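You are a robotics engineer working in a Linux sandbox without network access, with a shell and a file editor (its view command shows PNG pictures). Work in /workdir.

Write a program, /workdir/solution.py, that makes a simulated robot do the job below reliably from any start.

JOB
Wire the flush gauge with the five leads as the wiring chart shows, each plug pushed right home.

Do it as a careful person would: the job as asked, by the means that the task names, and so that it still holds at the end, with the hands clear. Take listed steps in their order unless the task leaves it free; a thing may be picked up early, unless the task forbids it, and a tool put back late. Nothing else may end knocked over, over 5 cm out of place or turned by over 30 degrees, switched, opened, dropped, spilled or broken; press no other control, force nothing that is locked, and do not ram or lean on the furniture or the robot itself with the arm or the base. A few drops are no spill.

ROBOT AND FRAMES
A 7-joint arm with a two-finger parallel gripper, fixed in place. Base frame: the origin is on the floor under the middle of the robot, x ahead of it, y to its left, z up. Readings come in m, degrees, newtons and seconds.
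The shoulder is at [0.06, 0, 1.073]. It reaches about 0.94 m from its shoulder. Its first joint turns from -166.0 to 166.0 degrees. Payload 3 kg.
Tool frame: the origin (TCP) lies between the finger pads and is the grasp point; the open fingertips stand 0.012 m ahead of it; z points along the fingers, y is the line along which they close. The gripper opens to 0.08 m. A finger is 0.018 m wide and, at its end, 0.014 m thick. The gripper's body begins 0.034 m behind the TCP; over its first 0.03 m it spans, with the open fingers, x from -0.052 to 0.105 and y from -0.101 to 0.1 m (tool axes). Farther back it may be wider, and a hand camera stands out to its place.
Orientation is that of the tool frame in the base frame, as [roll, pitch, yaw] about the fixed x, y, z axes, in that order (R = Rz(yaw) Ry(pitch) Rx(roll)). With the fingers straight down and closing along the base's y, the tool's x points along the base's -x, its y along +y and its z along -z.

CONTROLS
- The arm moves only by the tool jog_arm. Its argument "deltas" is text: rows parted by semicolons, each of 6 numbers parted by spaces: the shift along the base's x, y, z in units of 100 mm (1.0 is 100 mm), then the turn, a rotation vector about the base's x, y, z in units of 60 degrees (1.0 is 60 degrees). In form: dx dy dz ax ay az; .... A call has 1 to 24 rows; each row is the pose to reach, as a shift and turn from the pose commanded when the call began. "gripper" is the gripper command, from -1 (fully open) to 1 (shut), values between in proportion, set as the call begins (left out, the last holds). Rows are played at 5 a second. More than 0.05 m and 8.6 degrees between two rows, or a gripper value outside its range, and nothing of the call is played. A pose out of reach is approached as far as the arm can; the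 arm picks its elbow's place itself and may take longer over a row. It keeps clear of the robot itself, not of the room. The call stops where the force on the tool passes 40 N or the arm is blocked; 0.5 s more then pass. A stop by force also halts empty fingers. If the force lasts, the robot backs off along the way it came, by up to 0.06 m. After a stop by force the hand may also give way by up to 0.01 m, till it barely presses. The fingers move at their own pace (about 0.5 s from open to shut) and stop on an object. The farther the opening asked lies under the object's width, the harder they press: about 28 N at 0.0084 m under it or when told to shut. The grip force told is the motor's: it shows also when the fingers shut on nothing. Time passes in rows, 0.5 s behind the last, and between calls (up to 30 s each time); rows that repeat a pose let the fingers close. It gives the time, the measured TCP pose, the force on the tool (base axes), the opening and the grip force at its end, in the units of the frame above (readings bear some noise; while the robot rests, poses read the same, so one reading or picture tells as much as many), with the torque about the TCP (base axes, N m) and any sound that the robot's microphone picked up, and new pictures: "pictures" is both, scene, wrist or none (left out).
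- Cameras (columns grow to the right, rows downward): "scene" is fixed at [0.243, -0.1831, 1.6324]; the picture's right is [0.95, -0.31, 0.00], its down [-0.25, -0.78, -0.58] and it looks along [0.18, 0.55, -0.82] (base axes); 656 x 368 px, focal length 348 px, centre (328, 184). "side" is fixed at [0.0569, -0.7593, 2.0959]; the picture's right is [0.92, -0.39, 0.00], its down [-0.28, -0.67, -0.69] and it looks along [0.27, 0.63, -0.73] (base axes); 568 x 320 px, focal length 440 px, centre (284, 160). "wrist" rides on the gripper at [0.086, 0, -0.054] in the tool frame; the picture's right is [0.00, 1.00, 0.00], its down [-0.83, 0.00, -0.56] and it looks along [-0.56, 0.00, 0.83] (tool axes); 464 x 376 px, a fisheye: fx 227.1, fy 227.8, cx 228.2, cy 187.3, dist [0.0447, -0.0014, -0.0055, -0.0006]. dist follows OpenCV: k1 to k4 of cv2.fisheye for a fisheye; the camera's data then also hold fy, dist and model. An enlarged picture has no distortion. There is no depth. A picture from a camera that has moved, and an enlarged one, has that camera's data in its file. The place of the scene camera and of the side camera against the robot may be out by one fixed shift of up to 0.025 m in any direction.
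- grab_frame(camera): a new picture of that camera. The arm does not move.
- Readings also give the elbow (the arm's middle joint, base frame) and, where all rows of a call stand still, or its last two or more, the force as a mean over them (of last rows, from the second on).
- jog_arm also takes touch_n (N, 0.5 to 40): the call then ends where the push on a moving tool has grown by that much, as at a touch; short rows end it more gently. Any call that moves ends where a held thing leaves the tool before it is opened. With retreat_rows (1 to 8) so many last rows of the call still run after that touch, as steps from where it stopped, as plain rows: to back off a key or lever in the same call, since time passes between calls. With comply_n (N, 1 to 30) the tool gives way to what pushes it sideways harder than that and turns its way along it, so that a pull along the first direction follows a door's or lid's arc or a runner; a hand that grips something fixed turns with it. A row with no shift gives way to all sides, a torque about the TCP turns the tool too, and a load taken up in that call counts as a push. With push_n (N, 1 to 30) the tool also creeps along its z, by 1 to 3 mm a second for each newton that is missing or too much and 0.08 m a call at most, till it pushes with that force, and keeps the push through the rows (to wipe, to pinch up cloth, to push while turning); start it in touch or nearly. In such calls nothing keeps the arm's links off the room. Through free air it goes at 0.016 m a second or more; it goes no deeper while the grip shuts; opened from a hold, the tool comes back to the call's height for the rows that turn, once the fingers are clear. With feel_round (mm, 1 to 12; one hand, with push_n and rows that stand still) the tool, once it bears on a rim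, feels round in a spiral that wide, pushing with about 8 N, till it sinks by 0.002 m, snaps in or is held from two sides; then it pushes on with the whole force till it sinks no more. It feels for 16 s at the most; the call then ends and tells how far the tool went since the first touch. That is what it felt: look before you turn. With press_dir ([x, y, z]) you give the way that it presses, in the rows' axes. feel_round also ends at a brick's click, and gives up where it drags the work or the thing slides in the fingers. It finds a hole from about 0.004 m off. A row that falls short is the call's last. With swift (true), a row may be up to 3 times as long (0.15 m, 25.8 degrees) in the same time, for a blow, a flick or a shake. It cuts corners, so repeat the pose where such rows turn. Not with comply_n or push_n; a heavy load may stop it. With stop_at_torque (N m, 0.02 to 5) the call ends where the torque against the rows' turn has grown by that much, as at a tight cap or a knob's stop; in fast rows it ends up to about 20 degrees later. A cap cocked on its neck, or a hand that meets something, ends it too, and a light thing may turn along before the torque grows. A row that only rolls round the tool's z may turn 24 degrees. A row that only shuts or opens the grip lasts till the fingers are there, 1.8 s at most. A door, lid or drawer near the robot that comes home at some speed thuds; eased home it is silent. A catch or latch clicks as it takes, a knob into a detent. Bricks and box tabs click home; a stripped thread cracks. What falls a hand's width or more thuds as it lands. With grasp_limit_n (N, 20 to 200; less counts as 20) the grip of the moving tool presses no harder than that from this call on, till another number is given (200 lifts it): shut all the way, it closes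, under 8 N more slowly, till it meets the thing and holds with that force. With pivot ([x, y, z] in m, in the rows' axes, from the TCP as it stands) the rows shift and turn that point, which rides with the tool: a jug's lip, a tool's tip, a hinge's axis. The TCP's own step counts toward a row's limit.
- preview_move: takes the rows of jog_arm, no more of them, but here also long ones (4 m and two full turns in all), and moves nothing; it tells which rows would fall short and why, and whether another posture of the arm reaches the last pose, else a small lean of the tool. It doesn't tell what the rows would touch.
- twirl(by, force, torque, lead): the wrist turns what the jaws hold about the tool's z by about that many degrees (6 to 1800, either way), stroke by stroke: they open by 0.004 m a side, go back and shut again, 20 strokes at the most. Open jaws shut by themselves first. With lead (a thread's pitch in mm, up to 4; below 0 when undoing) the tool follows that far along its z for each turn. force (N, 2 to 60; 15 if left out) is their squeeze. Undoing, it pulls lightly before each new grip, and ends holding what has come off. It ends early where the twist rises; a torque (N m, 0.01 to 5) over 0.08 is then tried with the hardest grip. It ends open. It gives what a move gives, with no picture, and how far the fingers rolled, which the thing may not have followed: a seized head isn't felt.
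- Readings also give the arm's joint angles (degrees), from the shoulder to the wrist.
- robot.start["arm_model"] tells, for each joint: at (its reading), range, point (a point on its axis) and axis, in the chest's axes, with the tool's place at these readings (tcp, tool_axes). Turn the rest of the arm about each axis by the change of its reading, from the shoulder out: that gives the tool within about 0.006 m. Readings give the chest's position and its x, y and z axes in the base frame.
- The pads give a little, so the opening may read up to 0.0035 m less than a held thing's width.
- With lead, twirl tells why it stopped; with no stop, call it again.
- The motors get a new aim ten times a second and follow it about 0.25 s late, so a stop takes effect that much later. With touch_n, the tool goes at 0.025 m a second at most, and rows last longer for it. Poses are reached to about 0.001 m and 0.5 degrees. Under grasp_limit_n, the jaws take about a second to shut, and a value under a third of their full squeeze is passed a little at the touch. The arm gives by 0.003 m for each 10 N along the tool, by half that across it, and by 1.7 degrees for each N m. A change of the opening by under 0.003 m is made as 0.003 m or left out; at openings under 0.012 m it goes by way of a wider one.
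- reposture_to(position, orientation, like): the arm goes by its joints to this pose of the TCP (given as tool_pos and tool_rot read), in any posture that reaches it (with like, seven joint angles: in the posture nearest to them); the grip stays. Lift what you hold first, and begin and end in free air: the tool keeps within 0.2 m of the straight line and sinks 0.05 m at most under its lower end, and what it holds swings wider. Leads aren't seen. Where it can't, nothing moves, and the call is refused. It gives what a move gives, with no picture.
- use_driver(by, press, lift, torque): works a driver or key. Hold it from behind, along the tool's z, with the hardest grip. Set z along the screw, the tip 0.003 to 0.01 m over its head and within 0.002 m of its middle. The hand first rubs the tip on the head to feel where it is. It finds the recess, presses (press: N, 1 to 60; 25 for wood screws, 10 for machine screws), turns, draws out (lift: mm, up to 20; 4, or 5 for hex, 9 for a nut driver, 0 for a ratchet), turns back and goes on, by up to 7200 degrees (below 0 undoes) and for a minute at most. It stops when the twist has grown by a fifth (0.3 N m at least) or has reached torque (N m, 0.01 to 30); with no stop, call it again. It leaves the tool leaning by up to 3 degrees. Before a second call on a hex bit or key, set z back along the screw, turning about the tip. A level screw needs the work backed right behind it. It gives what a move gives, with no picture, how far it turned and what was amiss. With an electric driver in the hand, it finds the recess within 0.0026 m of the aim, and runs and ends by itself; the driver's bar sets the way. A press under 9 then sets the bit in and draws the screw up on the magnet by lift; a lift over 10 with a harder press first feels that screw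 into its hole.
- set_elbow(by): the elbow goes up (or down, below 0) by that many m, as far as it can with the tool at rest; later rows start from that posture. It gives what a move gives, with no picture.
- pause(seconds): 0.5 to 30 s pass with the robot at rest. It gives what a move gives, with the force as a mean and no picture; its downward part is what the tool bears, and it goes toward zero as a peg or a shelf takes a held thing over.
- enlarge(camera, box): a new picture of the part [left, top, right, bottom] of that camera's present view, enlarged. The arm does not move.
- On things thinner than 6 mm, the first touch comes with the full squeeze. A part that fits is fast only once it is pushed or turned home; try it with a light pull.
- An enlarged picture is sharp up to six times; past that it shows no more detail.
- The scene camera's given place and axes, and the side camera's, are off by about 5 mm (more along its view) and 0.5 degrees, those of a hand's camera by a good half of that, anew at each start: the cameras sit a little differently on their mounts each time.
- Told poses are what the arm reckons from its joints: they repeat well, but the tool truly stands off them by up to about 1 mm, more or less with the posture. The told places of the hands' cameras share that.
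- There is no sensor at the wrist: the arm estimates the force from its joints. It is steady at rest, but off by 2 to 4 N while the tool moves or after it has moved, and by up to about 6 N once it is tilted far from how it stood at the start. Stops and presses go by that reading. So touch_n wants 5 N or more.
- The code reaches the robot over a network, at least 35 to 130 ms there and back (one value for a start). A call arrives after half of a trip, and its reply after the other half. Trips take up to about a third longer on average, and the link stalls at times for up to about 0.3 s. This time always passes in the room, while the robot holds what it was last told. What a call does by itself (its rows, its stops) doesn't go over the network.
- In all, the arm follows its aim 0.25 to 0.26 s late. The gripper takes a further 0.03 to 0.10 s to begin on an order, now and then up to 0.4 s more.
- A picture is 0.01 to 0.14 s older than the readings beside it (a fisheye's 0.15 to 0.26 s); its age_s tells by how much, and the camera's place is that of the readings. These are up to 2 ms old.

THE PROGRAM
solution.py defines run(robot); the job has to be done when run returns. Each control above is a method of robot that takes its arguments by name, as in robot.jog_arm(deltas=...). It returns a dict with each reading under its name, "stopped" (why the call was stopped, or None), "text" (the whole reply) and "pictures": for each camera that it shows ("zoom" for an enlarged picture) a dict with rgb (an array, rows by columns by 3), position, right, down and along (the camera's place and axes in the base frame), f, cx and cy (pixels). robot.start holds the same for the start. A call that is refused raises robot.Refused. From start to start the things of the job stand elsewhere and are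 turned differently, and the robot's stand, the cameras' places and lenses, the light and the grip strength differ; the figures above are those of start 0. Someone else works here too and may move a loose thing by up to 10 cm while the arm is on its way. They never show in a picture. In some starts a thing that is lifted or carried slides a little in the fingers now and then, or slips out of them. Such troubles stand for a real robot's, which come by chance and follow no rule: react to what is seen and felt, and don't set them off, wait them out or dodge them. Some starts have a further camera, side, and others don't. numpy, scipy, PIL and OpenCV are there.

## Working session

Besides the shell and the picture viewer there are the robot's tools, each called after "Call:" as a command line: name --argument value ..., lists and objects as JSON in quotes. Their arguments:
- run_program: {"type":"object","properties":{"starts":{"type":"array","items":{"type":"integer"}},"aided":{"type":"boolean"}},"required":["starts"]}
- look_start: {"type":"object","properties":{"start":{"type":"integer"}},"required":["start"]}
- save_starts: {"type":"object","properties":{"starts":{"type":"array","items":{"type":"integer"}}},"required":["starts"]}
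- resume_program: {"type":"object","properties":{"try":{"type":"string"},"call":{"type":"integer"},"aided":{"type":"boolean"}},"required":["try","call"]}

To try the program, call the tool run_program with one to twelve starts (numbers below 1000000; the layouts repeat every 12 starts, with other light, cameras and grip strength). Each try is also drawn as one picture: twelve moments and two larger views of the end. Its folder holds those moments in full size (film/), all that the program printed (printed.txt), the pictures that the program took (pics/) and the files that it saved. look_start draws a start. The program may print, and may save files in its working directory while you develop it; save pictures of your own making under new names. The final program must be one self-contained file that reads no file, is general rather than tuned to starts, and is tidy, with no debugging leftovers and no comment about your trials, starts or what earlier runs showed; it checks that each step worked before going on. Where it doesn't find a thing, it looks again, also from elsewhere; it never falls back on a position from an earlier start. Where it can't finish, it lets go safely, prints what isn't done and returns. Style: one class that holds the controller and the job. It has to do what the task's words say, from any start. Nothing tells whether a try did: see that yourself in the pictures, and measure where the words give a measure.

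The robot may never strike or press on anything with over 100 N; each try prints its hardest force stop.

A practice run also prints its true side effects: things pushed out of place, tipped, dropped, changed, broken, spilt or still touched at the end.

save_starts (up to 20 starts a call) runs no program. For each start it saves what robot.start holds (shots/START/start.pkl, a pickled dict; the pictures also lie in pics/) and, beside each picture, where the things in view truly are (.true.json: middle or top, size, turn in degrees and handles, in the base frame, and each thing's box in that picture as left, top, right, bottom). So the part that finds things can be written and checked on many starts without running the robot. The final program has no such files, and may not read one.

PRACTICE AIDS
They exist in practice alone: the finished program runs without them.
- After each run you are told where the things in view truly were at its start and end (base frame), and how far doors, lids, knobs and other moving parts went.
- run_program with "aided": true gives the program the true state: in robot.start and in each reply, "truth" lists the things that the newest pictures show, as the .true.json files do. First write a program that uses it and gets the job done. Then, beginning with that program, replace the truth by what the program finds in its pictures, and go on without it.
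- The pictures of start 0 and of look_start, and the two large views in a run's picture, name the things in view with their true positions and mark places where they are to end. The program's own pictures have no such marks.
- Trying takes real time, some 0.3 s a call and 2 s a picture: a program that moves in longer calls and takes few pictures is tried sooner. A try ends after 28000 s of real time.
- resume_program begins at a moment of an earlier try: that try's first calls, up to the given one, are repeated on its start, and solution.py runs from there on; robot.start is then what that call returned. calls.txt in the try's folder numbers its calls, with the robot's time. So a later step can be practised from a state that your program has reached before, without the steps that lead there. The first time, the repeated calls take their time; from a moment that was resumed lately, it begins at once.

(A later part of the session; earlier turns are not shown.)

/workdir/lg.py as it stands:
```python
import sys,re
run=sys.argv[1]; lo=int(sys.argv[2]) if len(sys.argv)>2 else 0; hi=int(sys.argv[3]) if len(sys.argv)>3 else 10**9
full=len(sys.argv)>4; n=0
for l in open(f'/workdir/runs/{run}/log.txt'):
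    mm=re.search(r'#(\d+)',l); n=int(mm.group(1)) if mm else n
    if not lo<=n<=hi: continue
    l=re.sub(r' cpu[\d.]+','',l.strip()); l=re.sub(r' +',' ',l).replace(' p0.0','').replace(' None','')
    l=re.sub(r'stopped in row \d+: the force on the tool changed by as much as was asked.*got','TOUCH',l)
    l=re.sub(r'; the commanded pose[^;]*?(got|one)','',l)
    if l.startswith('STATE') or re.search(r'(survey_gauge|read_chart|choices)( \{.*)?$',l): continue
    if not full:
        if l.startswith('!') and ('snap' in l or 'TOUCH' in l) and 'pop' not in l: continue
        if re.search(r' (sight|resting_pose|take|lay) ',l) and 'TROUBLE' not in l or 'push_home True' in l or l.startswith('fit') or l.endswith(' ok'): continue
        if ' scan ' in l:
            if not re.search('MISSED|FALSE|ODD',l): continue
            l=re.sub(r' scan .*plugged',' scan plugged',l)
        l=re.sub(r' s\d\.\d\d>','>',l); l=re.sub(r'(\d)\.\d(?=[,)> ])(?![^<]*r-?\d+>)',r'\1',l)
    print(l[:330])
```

```bash
cd /workdir; for r in 0 2 7; do echo == $r; python lg.py 023_start$r | cut -c1-200; done
```

```text
== 0
#41 t58 CHOICE <G(-104,-433,16) h75 l13 o29 fetch>
#68 t112 CHOICE <G(-42,-443,17) h75 l26 o34 fetch>
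#84-97 t167 scan plugged 0 MISSED bla(-24,255,7) h83 t90 FALSE <black(-22,263,7) h80>
#97 t167 CHOICE <G(-24,266,16) h90 l13 o36 fetch>
#124 t215 CHOICE <G(-123,-303,17) h75 l0 o28 fetch>
#153 t265 CHOICE <G(-302,-175,14) h75 l-18 o18 cord15>
#180 t315 CHOICE <G(-232,-254,17) h-75 l28 o23 ->0.1 r0>
#209 t371 CHOICE <G(-154,-502,16) h-105 l14 o23 ->-0.21 r0>
#238 t426 CHOICE <G(-209,-109,16) h225 l14 o23 ->0.05 r0>
#254-267 t486 scan plugged 3 MISSED gre(-33,93,9) h94 t90
#267 t486 CHOICE <G(-170,313,17) h100 l28 o28 ->-0.4 r0>
#283-296 t541 scan plugged 4 MISSED gre(-19,97,9) h99 t90
#296 t541 CHOICE <G(-110,195,16) h90 l14 o23 ->0.0 r0>
#313-326 t592 scan plugged 5 MISSED gre(-19,99,9) h101 t90
#326 t592 CHOICE <G(-195,-77,17) h125 l28 o23 ->-0.3 r0>
#342-355 t645 scan plugged 6 MISSED gre(-19,99,9) h102 t90
#355 t645 CHOICE <G(-235,224,18) h95 l7 o23 ->0.21 r0>
#371-384 t694 scan plugged 7 MISSED gre(-19,99,9) h101 t90
#384 t694 CHOICE <G(-260,282,17) h100 l28 o23 ->0.32 r12>
#400-413 t743 scan plugged 8 MISSED gre(-19,99,9) h101 t90
#413 t743 CHOICE <G(-157,-199,17) h245 l0 o28 ->-0.1 r0>
#429-442 t803 scan plugged 9 MISSED gre(-18,99,9) h99 t90
#442-454 t817 scan plugged 9 MISSED gre(-18,99,9) h99 t90
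#454-466 t833 scan plugged 9 MISSED gre(-18,99,9) h99 t90
#466-478 t847 scan plugged 9 MISSED gre(-18,99,9) h99 t90
#478-490 t863 scan plugged 9 MISSED gre(-18,99,9) h99 t90
#1-490 work TROUBLE no plug that is left can be found and taken | at (-221,277,290) w0.0272
== 2
#41 t57 CHOICE <G(-106,138,14) h105 l0 o29 fetch>
#68 t109 CHOICE <G(-94,-374,17) h105 l-26 o25 fetch>
#95 t155 CHOICE <G(-35,251,12) h90 l0 o22 cord5>
#125 t204 CHOICE <G(-168,309,16) h90 l14 o23 ->0.0 r0>
#154 t258 CHOICE <G(-34,-169,12) h90 l0 o18 cord11>
#182 t308 CHOICE <G(-246,-357,17) h105 l26 o27 fetch>
#209 t361 CHOICE <G(-185,-397,14) h75 l0 o29 fetch>
#236 t410 CHOICE <G(-56,-259,12) h90 l0 o26 cord18>
#255-268 t460 scan plugged 1 MISSED bla(-235,149,7) h144 t87
#268 t460 CHOICE <G(-198,-467,15) h-75 l7 o23 ->0.1 r0>
#284-297 t514 scan plugged 2 MISSED bla(-235,150,7) h146 t87
#297 t514 CHOICE <G(-153,-449,16) h-100 l14 o23 ->-0.21 r0>
#313-326 t566 scan plugged 3 MISSED bla(-238,151,7) h142 t87
#326 t566 CHOICE <G(-170,-235,17) h-15 l0 o28 ->-0.1 r0>
#335-337 t584 put_away
#337-350 t602 scan plugged 3 MISSED bla(-238,152,8) h145 t86
#350 t602 CHOICE <G(-285,434,17) h90 l28 o23 ->0.32 r12>
#365-378 t650 scan plugged 4 MISSED bla(-226,164,7) h133 t88 MISSED bla(-162,-241,12) h-24 t91 FALSE <black(-153,-244,7) h-20>
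#378 t650 CHOICE <G(-89,-392,16) h-60 l14 o23 ->-0.3 r0>
#393-406 t702 scan plugged 5 MISSED bla(-226,164,7) h133 t88
#406 t702 CHOICE <G(-164,-238,17) h-10 l0 o28 ->-0.1 r0>
#421-434 t751 scan plugged 6 MISSED bla(-226,164,7) h133 t88
#434 t751 CHOICE <G(-293,-119,16) h-90 l14 o23 ->0.05 r0>
! REFUSED reposture_to it found no way there; nothing moved
#434-435 t751 approach False
#435 t751 CHOICE <G(-293,-119,15) h-90 l7 o23 ->0.05 r0>
#450-463 t806 scan plugged 7 MISSED bla(-213,171,7) h142 t89
#463 t806 CHOICE <G(-143,149,14) h90 l0 o23 fetch>
#490 t847 CHOICE <G(-196,204,17) h115 l28 o28 ->-0.4 r0>
#519 t898 CHOICE <G(-256,110,16) h65 l14 o23 ->0.21 r0>
#547 t945 CHOICE <G(-144,179,18) h90 l7 o23 ->-0.05 r0>
#1-588 t996 work
== 7
#41 t60 CHOICE <G(-71,-431,17) h75 l26 o31 fetch>
#68 t113 CHOICE <G(-39,-260,12) h90 l0 o19 cord5>
#96 t168 CHOICE <G(-228,-106,14) h75 l-18 o18 cord20>
#123 t217 CHOICE <G(-87,-8,17) h45 l26 o36 fetch>
#137-150 t270 scan plugged 0 MISSED bla(-216,109,7) h50 t90 MISSED bla(-234,-460,7) h-85 t90 FALSE <black(-206,118,7) h50> FALSE <black(-229,-452,7) h-75>
#150 t270 CHOICE <G(-230,-449,16) h105 l13 o28 fetch>
#164-177 t322 scan plugged 0 MISSED bla(-225,91,7) h80 t90 FALSE <black(-224,99,7) h80>
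#177 t322 CHOICE <G(-284,-56,14) h75 l-18 o21 cord18>
#192-205 t374 scan plugged 0 MISSED red(-359,406,-14) h166 t55 MISSED bla(-225,92,7) h80 t90 FALSE <black(-224,101,7) h80>
#205 t374 CHOICE <G(-176,21,17) h225 l28 o23 ->0.05 r0>
#221-234 t435 scan plugged 1 MISSED red(-369,92,-260) h-132 t3 MISSED bla(-225,92,7) h80 t90 FALSE <black(-224,100,7) h80>
#234 t435 CHOICE <G(-121,508,17) h65 l28 o23 ->-0.05 r0>
#250-263 t494 scan plugged 2 MISSED red(-369,92,-260) h-132 t3 MISSED bla(-225,92,7) h80 t90 FALSE <black(-227,81,7) h85>
#263 t494 CHOICE <G(-235,26,12) h75 l0 o20 cord4>
! #268 (-235,26,13) h75 l-0 F[-1, 0, -0.7] w0.0198 stopped in row 5: the force on the tool passed its limit at 40 N (the readings are from after the stop)
#277-290 t538 scan plugged 2 MISSED red(-358,203,-228) h173 t4 MISSED red(-363,209,-227) h173 t2
#290 t538 CHOICE <G(-220,-338,17) h105 l26 o29 fetch>
#304-317 t588 scan plugged 2 MISSED red(-363,209,-227) h173 t2 MISSED bla(-220,100,7) h83 t90 FALSE <black(-213,105,7) h80>
#317 t588 CHOICE <G(-196,361,16) h100 l14 o23 ->0.21 r0>
#333-346 t640 scan plugged 3 MISSED red(-363,209,-227) h173 t2
#346 t640 CHOICE <G(-115,139,16) h85 l14 o23 ->0.0 r0>
#361-374 t692 scan plugged 4 MISSED red(-364,158,-236) h155 t2 MISSED bla(-220,100,7) h83 t90 FALSE <black(-219,108,7) h85>
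#374 t692 CHOICE <G(-203,-486,16) h-80 l14 o28 ->-0.1 r0>
#390-403 t746 scan plugged 5 MISSED red(-364,158,-236) h155 t2
#403 t746 CHOICE <G(-212,-61,16) h230 l14 o23 ->-0.21 r0>
#419-432 t804 scan plugged 6 MISSED red(-364,158,-236) h155 t2
#432 t804 CHOICE <G(-232,100,17) h45 l-26 o31 fetch>
#446-459 t846 scan plugged 6 MISSED red(-361,118,-246) h-176 t3
#459 t846 CHOICE <G(-141,-410,16) h-105 l14 o23 ->-0.3 r0>
#475-488 t898 scan plugged 7 MISSED red(-364,118,-246) h-177 t2 MISSED bla(-243,157,7) h50 t90 FALSE <black(-234,163,7) h45>
#488 t898 CHOICE <G(-242,155,17) h45 l28 o28 ->-0.4 r0>
#504-517 t952 scan plugged 8 MISSED red(-367,-100,-164) h-147 t2
#517 t952 CHOICE <G(-147,-216,19) h-75 l21 o23 ->0.1 r0>
#529-533 t1002 push_home False at (-14,99,62) F[-23, 3, -0.6] w0.0134
#526-534 plug_in TROUBLE the yellow plug did not go home | at (-46,96,58) w0.0133
#534-541 t1015 put_away
#541-554 t1034 scan plugged 8 MISSED red(-365,-122,-187) h-155 t1
#554 t1034 CHOICE <G(-97,99,16) h15 l13 o40 fetch>
#571-584 t1083 scan plugged 8 MISSED red(-365,-122,-187) h-155 t1
#584 t1083 CHOICE <G(-154,122,16) h75 l21 o23 ->0.1 r0>
! #592 (-153,121,16) h72 l21 F[-4, 0, 0.1] w0.0144 stopped in row 1: the force on the tool passed its limit at 40 N (the readings are from after the stop)
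! #596 (-23,100,50) h-0 l17 F[-4, -1, -2.1] w0.0142 stopped in row 5: it sank and bears again, or is held from two sides
#595-599 t1120 push_home False at (-21,100,49) F[-7, 0, -0.8] w0.0139
#593-600 plug_in TROUBLE the yellow plug did not go home | at (-46,99,55) w0.0139
#600-605 t1131 put_away
! #605 (-97,99,220) h0 l21 F[-1, 0, -1.4] w0.0229 thud
#605-618 t1151 scan plugged 8 MISSED red(-365,-116,-191) h-161 t2
#618 t1151 CHOICE <G(-100,32,14) h135 l-18 o30 cord6>
! #627 (-168,138,35) h135 l-18 F[2, -8, -1.5] w0.0042 pop, pop
! #629 (-169,141,18) h135 l-18 F[-1, -6, 2.6] w0.0042 TOUCH pop
#644-645 t1193 inspect -0.05 green GONE
#645-646 t1193 inspect 0 blue GONE
#646-647 t1193 inspect -0 black GONE
#633-654 t1198 scan plugged 5 MISSED red(-364,-92,-213) h-149 t2 ODD blu(-21,-297,46) h-3 t91 MISSED bla(-20,-394,46) h-13 t90 MISSED red(-364,-84,-214) h-149 t2
#654 t1198 CHOICE <G(-49,-72,16) h-0 l14 o28 ->-0.1 r0>
#657-659 aim TROUBLE the black plug is no longer where it was | at (-48,-72,66) w0.028
#659-661 t1210 put_away
#661-674 t1228 scan plugged 5 MISSED red(-364,-84,-214) h-149 t2 ODD blu(-21,-297,46) h-3 t91 MISSED bla(-20,-394,46) h-13 t90
#674 t1228 CHOICE <G(-49,-72,16) h-0 l14 o28 ->-0.1 r0>
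#685-688 t1258 push_home False at (-19,-99,53) F[-6, 0, -0.9] w0.0182
#683-689 plug_in TROUBLE the black plug did not go home | at (-44,-100,53) w0.0182
#689-694 t1269 put_away
#694-707 t1289 scan plugged 5 MISSED red(-363,-79,-218) h-159 t2 ODD blu(-21,-297,46) h-3 t91 MISSED bla(-20,-394,46) h-12 t91
#707 t1289 CHOICE <G(-84,-51,16) h5 l14 o28 ->-0.1 r0>
#710-712 aim TROUBLE the black plug is no longer where it was | at (-84,-50,65) w0.0274
#712-714 t1301 put_away
#714-727 t1321 scan plugged 5 MISSED red(-363,-79,-218) h-159 t2 ODD blu(-21,-297,46) h-3 t91 MISSED bla(-20,-394,46) h-12 t91
#727 t1321 CHOICE <G(-134,35,17) h-20 l0 o23 ->-0.05 r0>
#730-732 aim TROUBLE the green plug is no longer where it was | at (-134,35,67) w0.0234
#732-734 t1333 put_away
#734-747 t1354 scan plugged 5 MISSED red(-363,-79,-218) h-159 t2 ODD blu(-21,-297,46) h-3 t91 MISSED bla(-20,-394,46) h-12 t91
#747 t1354 CHOICE <G(-75,3,17) h165 l-26 o40 fetch>
#762-775 t1399 scan plugged 5 MISSED red(-364,-78,-219) h-152 t2 ODD blu(-21,-298,46) h-2 t91 MISSED bla(-20,-394,46) h-12 t91
#775 t1399 CHOICE <G(-168,45,16) h-10 l14 o23 ->-0.05 r0>
#790-803 t1449 scan plugged 6 MISSED red(-364,-78,-219) h-152 t2 ODD blu(-21,-298,46) h-2 t91 MISSED bla(-20,-394,46) h-12 t91
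#803 t1449 CHOICE <G(-206,140,16) h90 l14 o23 ->0.1 r0>
#818-831 t1499 scan plugged 7 MISSED red(-364,-78,-219) h-152 t2 ODD blu(-21,-298,46) h-2 t91 MISSED bla(-20,-394,46) h-12 t91
#831 t1499 CHOICE <G(-154,36,17) h250 l0 o23 ->0.0 r0>
#845-848 t1541 push_home False at (-29,1,48) F[-27, -2, -0.4] w0.0136
#842-849 plug_in TROUBLE the blue plug did not go home | at (-48,-1,50) w0.0136
#849-856 t1554 put_away
#1-856 work TROUBLE CAP | at (-88,-90,68) w0.0226
```

```bash
cd /workdir; ls; wc src/*.py; cat src/00_head.py
```

```text
ba.pkl
ba.py
base.py
cam.py
coarse.py
data.py
dev_rec.py
dv.py
exp.py
exp2.py
grid.py
lg.py
mk.sh
mkres.py
mkset.py
mont.py
old
pics
replay.py
runs
set16.pkl
shots
showtruth.py
sock.py
solution.py
src
start0
t_blk.py
t_c20.py
t_chart.py
t_chart0.py
t_edge.py
t_edge2.py
t_edge3.py
t_edge4.py
t_ins.py
t_lay.py
t_over.py
t_plan.py
t_prof.py
t_q.py
t_s.py
t_scan.py
t_slide.py
t_v.py
v
  309  2040 15426 src/00_head.py
  146   783  7716 src/10_motion.py
   94   635  5638 src/20_gauge.py
   72   460  4296 src/25_chart.py
  111   741  7078 src/30_bench.py
  176  1431 12365 src/40_plan.py
  160   885  8227 src/50_job.py
   14    41   439 src/60_run.py
 1082  7016 61185 total
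"""Wires the flush gauge as its wiring chart shows.

The hand camera surveys the gauge, reads the chart and maps the leads. One plug after the other is then taken from
above and pushed home until it snaps. A plug that cannot be taken as it lies is first brought to a clear place.

A pose is (position, heading, lean, roll): the fingers point down, lean along the heading and roll about it.
"""
import functools
import itertools
from types import SimpleNamespace

import cv2
import numpy as np
from scipy import ndimage, signal
from scipy.optimize import least_squares, linear_sum_assignment
from scipy.spatial.transform import Rotation

UP = np.array([0.0, 0.0, 1.0])

# The hand camera's nominal place and axes (right, down, along) in the tool frame.
CAMERA_PLACE = np.array([0.086, 0.0, -0.054])
CAMERA_AXES = np.array([[0.0, 1.0, 0.0], [-0.82696, 0.0, -0.56227], [-0.56227, 0.0, 0.82696]])

# The arm's lengths, how near and far from the shoulder it gets, and how far the hand bends back from the forearm.
UPPER_ARM, FOREARM, WRIST_OFFSET, HAND_LENGTH = 0.327, 0.393, 0.088, 0.207
NEAREST_FLANGE, FARTHEST_WRIST, BACK_BEND = 0.31, 0.71, 23.0

# Boxes are (low corner, high corner). These are the hand's, behind its fingers, in the tool frame.
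HAND_BOXES = [((-0.021, -0.102, -0.085), (0.021, 0.102, -0.034)), ((-0.027, -0.102, -0.11), (0.027, 0.102, -0.085)),
              ((-0.052, -0.017, -0.086), (-0.02, 0.017, -0.045)), ((0.02, -0.019, -0.09), (0.056, 0.019, -0.05)),
              ((0.056, -0.014, -0.09), (0.098, 0.014, -0.05)), ((0.098, -0.014, -0.095), (0.122, 0.014, -0.068)),
              ((-0.055, -0.055, -0.16), (0.055, 0.055, -0.11))]

# The gauge's frame is (depth behind the sockets' faces, left of the amplifier's middle, height over the bench).
SOCKETS = {0.32: 'probe', 0.21: 'probe', 0.10: 'channel', 0.05: 'channel', 0.0: 'channel', -0.05: 'channel',
           -0.10: 'data', -0.21: 'probe', -0.30: 'probe', -0.40: 'readout'}
PROBES = [left for left, kind in SOCKETS.items() if kind == 'probe']
SOCKET_HEIGHT = 0.045
GAUGE_BOXES = [((0.0, -0.13, 0.0), (0.135, 0.13, 0.095)), ((0.0, -0.444, 0.0), (0.1, -0.356, 0.145)),
               ((-0.023, -0.412, 0.0), (0.0, -0.388, 0.006)), ((0.018, -0.35, 0.0), (0.1, 0.37, 0.007)),
               ((0.105, -0.37, 0.0), (0.3, 0.39, 0.13)),
               *[((0.0, left - 0.016, 0.0), (0.105, left + 0.016, 0.078)) for left in PROBES]]
# The labels of the round sockets: rise over the socket, half the side of the field, heights of a character.
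LABELS = {'probe': (0.021, 0.0105, (0.009, 0.020)), 'channel': (0.029, 0.015, (0.012, 0.027))}
CHART_DEPTH, CHART_HEIGHT, CHART_LEAN = 0.30, 0.22, np.radians(18.0)
BENCH_LEVEL, BENCH_DEPTH = 0.74, 0.335
CLEAR_HEIGHT = 0.22

# The map of the bench: the depth and left of its first cell, its rows and columns, and the size of a cell.
MAP_CORNER, MAP_SHAPE, MAP_STEP = np.array([0.12, 0.7]), (521, 1401), 0.001

# A plug's body as half its length, width and height. The black plug is flat, and may stand on its edge.
ROUND, FLAT, ON_EDGE = (0.0162, 0.0072, 0.0072), (0.0153, 0.0093, 0.0066), (0.0153, 0.0066, 0.0093)
PIN, RELIEF = 0.010, 0.013
CORD_LENGTH, CORD_WIDTH, CORD_STEP = 0.53, 0.004, 0.005

# The leads' colours as log(R/G), log(B/G) against the bench.
CHROMA = {'red': (1.1, -0.15), 'yellow': (0.22, -1.15), 'green': (-0.7, -0.6), 'blue': (-0.38, 0.52)}
COLOURS = (*CHROMA, 'black')


def changed(record, **fields):
    return SimpleNamespace(**{**vars(record), **fields})


def unit(vector):
    return vector / (np.linalg.norm(vector, axis=-1, keepdims=True) + 1e-12)


def ahead(heading):
    """The level direction of a heading in degrees."""
    angle = np.radians(heading)
    return np.stack([np.cos(angle), np.sin(angle), 0.0 * angle], -1)


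def bearing(vector):
    """The heading of a direction."""
    return np.degrees(np.arctan2(vector[..., 1], vector[..., 0]))


def wrap(angle):
    return (angle + 180.0) % 360.0 - 180.0


def askew(heading, other):
    """The smaller angle between two lines."""
    return abs(wrap(2.0 * (heading - other))) / 2.0


@functools.lru_cache(4096)
def attitude(heading, lean, roll):
    """The tool's axes at a pose, as columns; the camera is behind the fingers."""
    return Rotation.from_euler('ZXY', [heading, roll, -lean], degrees=True).as_matrix() @ np.diag([-1.0, 1.0, -1.0])


def raised(pose, rise):
    return pose[0] + rise * UP, *pose[1:]


def between(start, end, step):
    """Evenly spaced poses from behind start up to end."""
    turn = np.subtract(end[1:], start[1:])
    count = int(max(np.linalg.norm(end[0] - start[0]) / step, np.linalg.norm(turn) / 7.5)) + 1
    return [(start[0] + (end[0] - start[0]) * k / count, *(start[1:] + turn * k / count)) for k in range(1, count + 1)]


def viewpoint(point, distance, *angles):
    """The pose from which the hand camera looks straight at a point."""
    return point - attitude(*angles) @ (CAMERA_AXES[2] * distance + CAMERA_PLACE), *angles


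def finger_boxes(inner, outer):
    """The fingers in the tool frame, with their pads anywhere between two openings."""
    return [((-half, min(sides), back), (half, max(sides), front))
            for half, thickness, back, front in ((0.009, 0.014, -0.009, 0.012), (0.0105, 0.026, -0.037, -0.009))
            for sides in np.outer((1, -1), (inner / 2, outer / 2 + thickness))]


@functools.cache
def hand_points(opening):
    """Points on the hand and on the room that its fingers sweep, in the tool frame."""
    points = []
    for boxes, spacing in ((finger_boxes(0.0, opening), 0.005), (HAND_BOXES, 0.012)):
        for low, high in np.array(boxes):
            lines = [np.linspace(a, b, int((b - a) / spacing) + 2) for a, b in zip(low, high)]
            grid = np.stack(np.meshgrid(*lines), -1).reshape(-1, 3)
            points.append(grid[(grid == high)[:, 2] | ((grid == low) | (grid == high))[:, :2].all(1)])
    return np.concatenate(points)


def rays_meet(origin, points, boxes, margin):
    """Which of the rays from an origin through points meet one of the boxes."""
    inverse = np.moveaxis(1.0 / (points - origin + 1e-12), -1, 0).copy()
    met = np.zeros(points.shape[:-1], bool)
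    for low, high in np.array(boxes):
        first, second = (inverse * (corner - origin)[:, None, None] for corner in (low - margin, high + margin))
        met |= np.minimum(first, second).max(0).clip(0.0) < np.maximum(first, second).min(0)
    return met


def project(view, points):
    """Pixel indices (column, row) of points in a view."""
    local = (np.asarray(points) - view.origin) @ view.axes.T
    if view.dist is None:
        scale = 1.0 / np.maximum(local[..., 2], 1e-6)
    else:
        radius = np.hypot(local[..., 0], local[..., 1]) + 1e-12
        angle = np.minimum(np.arctan2(radius, local[..., 2]), 1.5)
        scale = angle * np.polyval(np.r_[view.dist[::-1], 1.0], angle ** 2) / radius
    return local[..., :2] * scale[..., None] * view.focal + view.centre


def sample(image, pixels):
    """Image values at a table of sub-pixel places; NaN outside the image."""
    return cv2.remap(image, pixels.astype(np.float32), None, cv2.INTER_LINEAR, borderValue=(np.nan,) * 4)


def plane_grid(centre, right, down, half_width, half_height, step):
    """A raster of points on a plane, rows by columns by 3."""
    columns, rows = (np.arange(-round(h / step), round(h / step) + 1) * step for h in (half_width, half_height))
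    return centre + columns[None, :, None] * right + rows[:, None, None] * down


def rectify(view, grid):
    return sample(view.rgb, project(view, grid))


def morph(mask, operation, size):
    return cv2.morphologyEx(mask.astype(np.uint8), operation, cv2.getStructuringElement(cv2.MORPH_ELLIPSE, (size, size))) > 0


def blobs(mask, least):
    """The connected parts of a mask that have at least so many pixels, largest first."""
    count, labels, stats, _ = cv2.connectedComponentsWithStats(mask.astype(np.uint8))
    order = sorted(range(1, count), key=lambda k: -stats[k, cv2.CC_STAT_AREA])
    return [labels == k for k in order if stats[k, cv2.CC_STAT_AREA] >= least]


def distances(mask):
    """How far each cell of the map is from a mask."""
    return cv2.distanceTransform((~mask).astype(np.uint8), cv2.DIST_L2, 5) * MAP_STEP


def cells(points):
    """The rows and columns on the map of points in the gauge's frame."""
    index = ((MAP_CORNER - points[..., :2]) / MAP_STEP).round().clip(0, np.array(MAP_SHAPE) - 1).astype(int)
    return index[..., 0], index[..., 1]


def chroma(rgb, reference):
    """Log colour ratios and log brightness against a reference colour."""
    ratio = np.log((rgb + 4.0) / (reference + 4.0))
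    return ratio[..., ::2] - ratio[..., 1:2], ratio.max(-1)


def likeness(tint, colour):
    """How much of a lead's colour there is in each pixel: about 1 on the lead, 0 on grey or other colours."""
    target = np.array(CHROMA[colour])
    along, across = tint @ target / (target @ target), tint @ [-target[1], target[0]] / (target @ target)
    return np.nan_to_num(along - 1.5 * np.maximum(abs(across) - 0.35 * along, 0.0))


def likenesses(rgb, background):
    """The likeness of each pixel to each of the five leads."""
    tint, brightness = chroma(rgb, background)
    grey = np.clip(2.5 - 5.0 * np.linalg.norm(tint - (0.1, -0.1), axis=-1), 0.0, 1.0)
    return {**{colour: likeness(tint, colour) for colour in CHROMA}, 'black': grey * (1.0 - np.exp(brightness))}


def character(grey, heights, rank):
    """The dark mark of a fitting height that ranks first, cut out and normalised; None if there is none."""
    ink = 1.0 - np.nan_to_num(grey / np.nanpercentile(grey, 80), nan=1.0)
    _, _, stats, middles = cv2.connectedComponentsWithStats((ink > 0.5 * np.percentile(ink, 98)).astype(np.uint8))
    marks = [k for k, (_, y, width, height, _) in enumerate(stats) if k and heights[0] < height < heights[1]
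             and 0.3 * height < width < 1.3 * height and y > 0 and y + height < len(grey)]
    if not marks:
        return None
    x, y, width, height, _ = stats[min(marks, key=lambda k: rank(middles[k]))]
    cut = cv2.resize(ink[y:y + height, x:x + width].astype(np.float32), (16, 20), interpolation=cv2.INTER_AREA)
    cut = cv2.GaussianBlur(cut, (0, 0), 0.8).ravel()
    return unit(cut - cut.mean())


def new_plug(colour, middle, heading):
    return SimpleNamespace(colour=colour, shape=FLAT if colour == 'black' else ROUND, middle=middle, heading=heading, pitch=0.0)


def plug_axes(heading, pitch):
    """The axes of a plug, or of several, as columns: along the pin, to its left, up."""
    return Rotation.from_euler('ZY', np.stack([heading, -pitch], -1), degrees=True).as_matrix()


@functools.cache
def plug_templates(shape):
    """A plug on the map, turned in steps of 5 degrees: body and cord count for it, their border against it."""
    forward, left = np.mgrid[42:-43:-1, 42:-43:-1] * MAP_STEP
    x, y, _ = ahead(np.arange(0.0, 360.0, 5.0)).T[..., None, None]
    along, across = forward * x + left * y, abs(left * x - forward * y)
    outside = np.maximum(abs(along) - shape[0] - 0.001, across - shape[1])
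    tail = (along < 0.0) & (along > -0.04) & (across < np.interp(-along, (shape[0], 0.03), (0.0045, 0.0025)))
    inside = (outside < 0.0) | tail
    return ((inside - 0.5 * ((outside < 0.004) & ~inside)) / inside.sum((1, 2), keepdims=True)).astype(np.float32)


def match_plug(mask, blob, shape):
    """How well a plug covers a blob on the map at best, on which cell, and at which angle."""
    row, column = (int(index.mean()) for index in np.nonzero(blob))
    patch = np.pad(mask, 60)[None, row:row + 121, column:column + 121].astype(np.float32)
    scores = signal.fftconvolve(patch, plug_templates(shape)[:, ::-1, ::-1], 'valid', axes=(1, 2))
    turn, down, right = np.unravel_index(scores.argmax(), scores.shape)
    return scores.max(), tuple(np.clip((row + down - 18, column + right - 18), 0, np.array(mask.shape) - 1)), 5.0 * turn


def outline(plug, view):
    """Points on the outline of a plug's body and strain relief in a view, in the plug's axes, and its normals there."""
    circle = ahead(np.arange(0.0, 360.0, 15.0))[:, ::-1]
    ring = np.sign(circle) * abs(circle) ** (1.0 if plug.shape == ROUND else 0.2) * plug.shape
    end, relief = np.outer((plug.shape[0], RELIEF), (1.0, 0.0, 0.0))
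    parts = np.r_[ring + end, ring - end], np.r_[circle * 0.0044 - end, circle * 0.003 - end - relief]
    pixels = [project(view, plug.middle + part @ plug_axes(plug.heading, plug.pitch).T).astype(np.float32) for part in parts]
    hulls = [cv2.convexHull(part, returnPoints=False)[:, 0] for part in pixels]
    points, normals = [], []
    for own, other in ((0, 1), (1, 0)):
        loop = np.r_[hulls[own], hulls[own][0]]
        sides = np.diff(pixels[own][loop], axis=0)
        lengths = np.r_[0.0, np.linalg.norm(sides, axis=1).cumsum()]
        for place in np.interp(np.arange(0.0, lengths[-1], 6.0), lengths, np.arange(len(loop))):
            side, share = int(place), place % 1.0
            pixel = pixels[own][loop[side]] + share * sides[side]
            if cv2.pointPolygonTest(pixels[other][hulls[other]], pixel.tolist(), False) < 0:
                points.append((1.0 - share, share) @ parts[own][loop[side:side + 2]])
                normals.append(unit(sides[side])[::-1] * (1.0, -1.0))
    return np.array(points).reshape(-1, 3), np.array(normals).reshape(-1, 2)


def fit_plug(plug, view, spans):
    """The plug whose outline best meets the edges in a view, within spans: along, left (mm), heading, pitch (degrees)."""
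    down, right = np.gradient(cv2.GaussianBlur(np.log(view.rgb + 6.0), (0, 0), 1.2), axis=(0, 1))
    edges = np.stack([(right * right).sum(2), (right * down).sum(2), (down * down).sum(2)], -1)
    strength = np.sqrt(edges[..., :1] + edges[..., 2:])
    edges /= strength * (strength + 0.03) + 1e-9
    for scale, count, blur in ((1.0, 17, 3.0), (0.3, 9, 1.5), (0.1, 7, 0.5)):
        points, normals = outline(plug, view)
        if not len(points):
            return changed(plug, score=0.0)
        x, y = normals.T
        steps = np.array(list(itertools.product(*[np.linspace(-span, span, count) if span else [0.0] for span in spans]))) * scale
        middles = plug.middle + 0.001 * steps[:, :2] @ ahead(plug.heading + np.array([0.0, 90.0]))
        turns = plug_axes(plug.heading + steps[:, 2], plug.pitch + steps[:, 3])
        met = sample(cv2.GaussianBlur(edges, (0, 0), blur), project(view, middles[:, None] + points @ turns.transpose(0, 2, 1)))
        scores = (np.nan_to_num(met) * np.c_[x * x - y * y / 2, 3.0 * x * y, y * y - x * x / 2]).sum(2).mean(1)
        best = scores.argmax()
        plug = changed(plug, middle=middles[best], heading=plug.heading + steps[best, 2], pitch=plug.pitch + steps[best, 3],
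                       score=scores[best])
    return plug


def dragged(chain, shifts):
    """Where the links of a limp chain come to lie when its first link is drawn by each of the shifts."""
    lengths = np.linalg.norm(np.diff(chain, axis=0), axis=1)
    links = np.repeat(chain[:, None], len(shifts), 1)
    for share in np.linspace(0.0, 1.0, 16):
        links[0] = chain[0] + share * shifts
        for k, length in enumerate(lengths):
            link = links[k + 1] - links[k]
            links[k + 1] = links[k] + unit(link) * np.linalg.norm(link, axis=1, keepdims=True).clip(0.9 * length, length)
    return links
```

```bash
cd /workdir; cat src/10_motion.py src/20_gauge.py
```

```text
class GaugeWirer:
    """The controller and the job. A step that does not work raises RuntimeError."""

    def __init__(self, robot):
        self.robot = robot
        self.shoulder = np.add(robot.start['chest position'], robot.start['arm_model']['point'][1])
        self.reply = self.position = self.axes = self.width = None
        self.heading = self.lean = self.roll = 0.0
        self.camera_error = np.zeros(6)
        self.origin = self.facing = self.frame = None
        self.wiring, self.plugged, self.cords = {}, {}, {}
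        self.loose, self.tried = [], {colour: [] for colour in COLOURS}
        self.in_doubt, self.topple_side = False, 1.0
        self.note(robot.start)
        self.lens = self.look()

    # ------------------------------------------------------------------ moving

    def note(self, reply):
        """Takes over the readings of a reply. A plug that pops out puts all plugs in doubt."""
        self.reply, self.position, self.width = reply, np.array(reply['tool_pos'], float), reply['gripper_width']
        self.axes = Rotation.from_euler('xyz', reply['tool_rot'], degrees=True).as_matrix()
        heading, self.roll, pitch = Rotation.from_matrix(self.axes * (-1.0, 1.0, -1.0)).as_euler('ZXY', degrees=True)
        self.heading, self.lean = self.heading + wrap(heading - self.heading), -pitch
        self.in_doubt |= self.heard('pop')

    def heard(self, sound):
        return sound in (self.reply.get('heard') or '')

    def pose(self):
        return self.position, self.heading, self.lean, self.roll

    def rows(self, poses):
        """Poses as rows from the present pose."""
        rows = []
        for position, *angles in poses:
            turn = Rotation.from_matrix(attitude(*angles) @ self.axes.T).as_rotvec(degrees=True)
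            rows.append(' '.join('%.5f' % value for value in np.r_[(position - self.position) * 10.0, turn / 60.0]))
        return '; '.join(rows)

    def follow(self, poses, **options):
        """Goes through poses; tells whether it got to the last without being stopped."""
        poses = poses + poses[-1:]
        while poses:
            self.note(self.robot.jog_arm(deltas=self.rows(poses[:24]), pictures='none', **options))
            if self.reply['stopped'] or 'out of reach' in self.reply['text']:
                return False
            poses = poses[23:] if len(poses) > 24 else []
        return True

    def move(self, pose, step=0.035, **options):
        """Goes straight to a pose; tells whether it got there."""
        return self.follow(between(self.pose(), pose, step), **options)

    def move_by(self, shift, step=0.035, **options):
        return self.move((self.position + shift, *self.pose()[1:]), step, **options)

    def nudge(self, shift, count=3, **options):
        """Holds a shift from the commanded pose for some rows."""
        rows = ['%.5f %.5f %.5f 0 0 0' % tuple(shift * 10.0)] * count
        self.note(self.robot.jog_arm(deltas='; '.join(rows), pictures='none', **options))

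    def grip(self, opening):
        """Sets the fingers' opening; 0 shuts them with the full squeeze."""
        self.nudge(0.0 * UP, gripper=1.0 - opening / 0.04)

    def settle(self, seconds=1.2):
        self.note(self.robot.pause(seconds=seconds))

    def rise(self, height):
        """Raises the hand to at least a height over the bench."""
        short = self.place(0.0, 0.0, height)[2] - self.position[2]
        return short < 0.005 or self.move_by(short * UP, 0.03)

    def fly(self, pose):
        """Takes the empty hand to a pose high over the bench, with the elbow up; tells whether it got there."""
        self.rise(CLEAR_HEIGHT)
        azimuth = float(bearing(self.flange(pose)))
        orientation = Rotation.from_matrix(attitude(*pose[1:])).as_euler('xyz', degrees=True)
        try:
            reply = self.robot.reposture_to(position=pose[0].tolist(), orientation=orientation.tolist(),
                                            like=[azimuth, 0.0, 0.0, 130.0, 0.0, 50.0, azimuth - float(pose[1])])
        except self.robot.Refused:
            return False
        self.heading = pose[1]
        self.note(reply)
        return np.linalg.norm(self.position - pose[0]) < 0.01

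    def flange(self, pose):
        """The flange's place from the shoulder at a pose."""
        return pose[0] - HAND_LENGTH * attitude(*pose[1:])[:, 2] - self.shoulder

    def unwound(self, position, heading):
        """A heading within the turn that the wrist can make at a place, and how far it is from that turn's ends."""
        middle = bearing(position - self.shoulder) + 45.0
        return middle + wrap(heading - middle), 180.0 - abs(wrap(heading - middle))

    def strain(self, pose):
        """0 where the arm holds a pose at ease, 1 at its limits."""
        flange, along = self.flange(pose), attitude(*pose[1:])[:, 2]
        wrist = flange - WRIST_OFFSET * unit(flange - (flange @ along) * along)
        reach, radius = np.linalg.norm(wrist), np.linalg.norm(flange[:2])
        slope = np.arcsin(wrist[2] / reach) - np.arccos(min((FOREARM ** 2 + reach ** 2 - UPPER_ARM ** 2) / (2.0 * FOREARM * reach), 1.0))
        bend = np.degrees(np.arctan2(along[2], along[:2] @ flange[:2] / radius) - slope)
        margins = ((FARTHEST_WRIST - reach) / 0.05, (radius - NEAREST_FLANGE) / 0.05, wrap(BACK_BEND - bend) / 8.0,
                   0.2 + self.unwound(*pose[:2])[1] / 50.0)
        return max(1.0 - min(margins), 0.0)

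    def kept_off(self, pose):
        """A pose moved out from the robot's column as far as the arm needs."""
        flange = self.flange(pose) * (1.0, 1.0, 0.0)
        return pose[0] + unit(flange) * max(NEAREST_FLANGE - np.linalg.norm(flange), 0.0), *pose[1:]

    # ------------------------------------------------------------------ looking

    @staticmethod
    def mounted(view, error):
        """A view with the camera's place and axes that follow from the tool's pose and the mounting error."""
        return changed(view, origin=view.tool_position + view.tool_axes @ (CAMERA_PLACE + error[:3]),
                       axes=CAMERA_AXES @ Rotation.from_rotvec(error[3:]).as_matrix().T @ view.tool_axes.T)

    def as_view(self, picture):
        left, _, right = np.linalg.svd(np.array([picture['right'], picture['down'], picture['along']], float))
        tool_axes = (left @ right).T @ CAMERA_AXES
        fisheye = picture.get('model') == 'fisheye'
        view = SimpleNamespace(
            rgb=picture['rgb'].astype(np.float32), opening=self.width, tool_axes=tool_axes,
            tool_position=np.array(picture['position'], float) - tool_axes @ CAMERA_PLACE,
            focal=np.array([picture['f'], picture['fy'] if fisheye else picture['f']]),
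            centre=np.array([picture['cx'], picture['cy']]) - 0.5,
            dist=np.array(picture['dist'], float) if fisheye else None)
        return self.mounted(view, self.camera_error)

    def look(self):
        """A whole picture from the hand camera."""
        return self.as_view(self.robot.grab_frame(camera='wrist')['pictures']['wrist'])

    def zoom(self, point, radius):
        """An enlarged picture of what lies within a radius of a point."""
        view = self.mounted(changed(self.lens, tool_position=self.position, tool_axes=self.axes), self.camera_error)
        size = np.array(view.rgb.shape[1::-1])
        half = np.clip(view.focal[0] * np.arctan2(radius, np.linalg.norm(point - view.origin)), 38.0, size.min() / 2 - 1.0)
        middle = np.clip(project(view, point), half, size - half)
        box = np.r_[middle - half, middle + half].round().astype(int).tolist()
        return self.as_view(self.robot.enlarge(camera='wrist', box=box)['pictures']['zoom'])

    # ------------------------------------------------------------------ the gauge

    def set_frame(self, origin, facing):
        self.origin, self.facing = origin, facing
        self.frame = np.array([ahead(facing), ahead(facing + 90.0), UP])

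    def place(self, depth, left, height):
        """A point of the gauge's frame in the base frame."""
        return self.origin + np.array([depth, left, height]) @ self.frame

    def in_gauge(self, points):
        """Points of the base frame in the gauge's frame."""
        return (points - self.origin) @ self.frame.T

    def fixed_boxes(self):
        """The gauge and the plugs that are in."""
        return GAUGE_BOXES + [((-0.055, left - 0.01, SOCKET_HEIGHT - 0.008), (0.0, left + 0.01, SOCKET_HEIGHT + 0.008))
                              for left in self.plugged]

    def find_gauge(self):
        """Finds the gauge roughly, by the yellow labels on top of its probes."""
        for x, y in ((0.42, 0.3), (0.42, 0.0), (0.4, 0.55), (0.3, 0.3), (0.55, 0.2), (0.42, -0.3)):
            self.move((np.array([x, y, BENCH_LEVEL + 0.36]), 0.0, 0.0, 0.0))
            view = self.look()
            centre = np.array([x + 0.2, y, BENCH_LEVEL + 0.08])
            grid = plane_grid(centre, ahead(-90.0), ahead(180.0), 0.7, 0.3, 0.002)
            tint, brightness = chroma(rectify(view, grid), np.median(view.rgb[60:240, 80:-80], (0, 1)))
            yellow = (tint[..., 1] < -0.7) & (abs(tint[..., 0] - 0.25) < 0.35) & (brightness > -0.6)
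            labels = [grid[blob].mean(0) for blob in blobs(morph(morph(yellow, cv2.MORPH_CLOSE, 7), cv2.MORPH_OPEN, 9), 60)
                      if (brightness[morph(blob, cv2.MORPH_DILATE, 7) & ~blob] < -0.6).mean() > 0.25]
            for four in itertools.combinations(sorted(labels[:8], key=lambda p: -p[1]), 4):
                (left, middle), misfit = np.polyfit(PROBES, np.array(four)[:, :2], 1, full=True)[:2]
                if misfit.sum() < 0.02 ** 2 and abs(np.linalg.norm(left) - 1.0) < 0.1:
                    facing = bearing(left) - 90.0
                    self.set_frame(np.r_[middle, BENCH_LEVEL] - 0.02 * ahead(facing), facing)
                    return
        raise RuntimeError('the gauge was not found')

    def face_grid(self, centre, half_width, half_height, step):
        return plane_grid(centre, -self.frame[1], -UP, half_width, half_height, step)

    def find_socket(self, view, guess, kind, reach):
        """Where a socket's middle shows on the plane of the faces, or None."""
        step, flat = 0.00025, kind not in LABELS
        half_width, half_height = 0.011 if flat else 0.0075, 0.0075
        x, y, _ = np.moveaxis(plane_grid(np.zeros(3), *np.eye(3)[:2], half_width, half_height, step), -1, 0)
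        outside = np.maximum(abs(x) - 0.0067, abs(y) - 0.0029) if flat else np.hypot(x, y) - 0.0033
        template = np.clip(outside / step + 0.5, 0.0, 1.0)
        if kind in ('probe', 'readout'):
            template -= np.clip((outside - 0.0008) / step + 0.5, 0.0, 1.0)
        template = cv2.GaussianBlur(template.astype(np.float32), (0, 0), 1.3)
        grey = rectify(view, self.face_grid(guess, half_width + reach, half_height + reach, step)).mean(2)
        if np.isnan(grey).any():
            return None
        score = cv2.matchTemplate(grey, template, cv2.TM_CCOEFF_NORMED)
        row, column = np.array(np.unravel_index(score[1:-1, 1:-1].argmax(), np.array(score.shape) - 2)) + 1
        if score[row, column] < 0.62:
            return None
        down, right = (index - (len(line) - 1) / 2 + 0.5 * (line[index - 1] - line[index + 1])
                       / (line[index - 1] - 2.0 * line[index] + line[index + 1] - 1e-9)
                       for index, line in ((row, score[:, column]), (column, score[row])))
        return guess - step * (right * self.frame[1] + down * UP)

    def survey_gauge(self):
        """Fits the gauge's pose and the hand camera's mounting error to the sockets seen from several sides."""
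        sights, views = [], []
        for left, distance, turn, lean, roll in (
                (0.265, 0.22, 0, 15, 0), (0.05, 0.21, -35, 15, 22), (0.025, 0.17, 0, 25, 0), (0.0, 0.23, 0, -5, 0),
                (0.0, 0.21, 35, 15, -22), (-0.255, 0.22, 0, 15, 0), (-0.35, 0.22, 0, 15, 0)):
            target = self.place(0.0, left, SOCKET_HEIGHT)
            self.move(viewpoint(target, distance, self.facing + turn, lean, roll))
            self.settle(1.5)
            view = self.zoom(target, 0.55 * distance)
            views.append(view)
            for offset, kind in SOCKETS.items():
                found = self.find_socket(view, self.place(0.0, offset, SOCKET_HEIGHT), kind, 0.017)
                if found is not None:
                    sights.append((view, offset, project(view, found)))

        def misfit(values):
            left = ahead(np.degrees(values[3]) + 90.0)
            errors = [project(self.mounted(view, values[4:]), values[:3] + offset * left) - pixel for view, offset, pixel in sights]
            return np.r_[np.ravel(errors), values[4:] * 30.0]

        if len(sights) < 12:
            raise RuntimeError('too few sockets were seen')
        guess = np.r_[self.place(0.0, 0.0, SOCKET_HEIGHT), np.radians(self.facing), self.camera_error]
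        fit = least_squares(misfit, guess, x_scale=0.001, loss='soft_l1')
        if np.percentile(abs(fit.fun), 80) > 1.5:
            raise RuntimeError('the sockets do not fit the gauge')
        self.set_frame(fit.x[:3] - SOCKET_HEIGHT * UP, np.degrees(fit.x[3]))
        self.camera_error = fit.x[4:]
        return [self.mounted(view, self.camera_error) for view in views]
```

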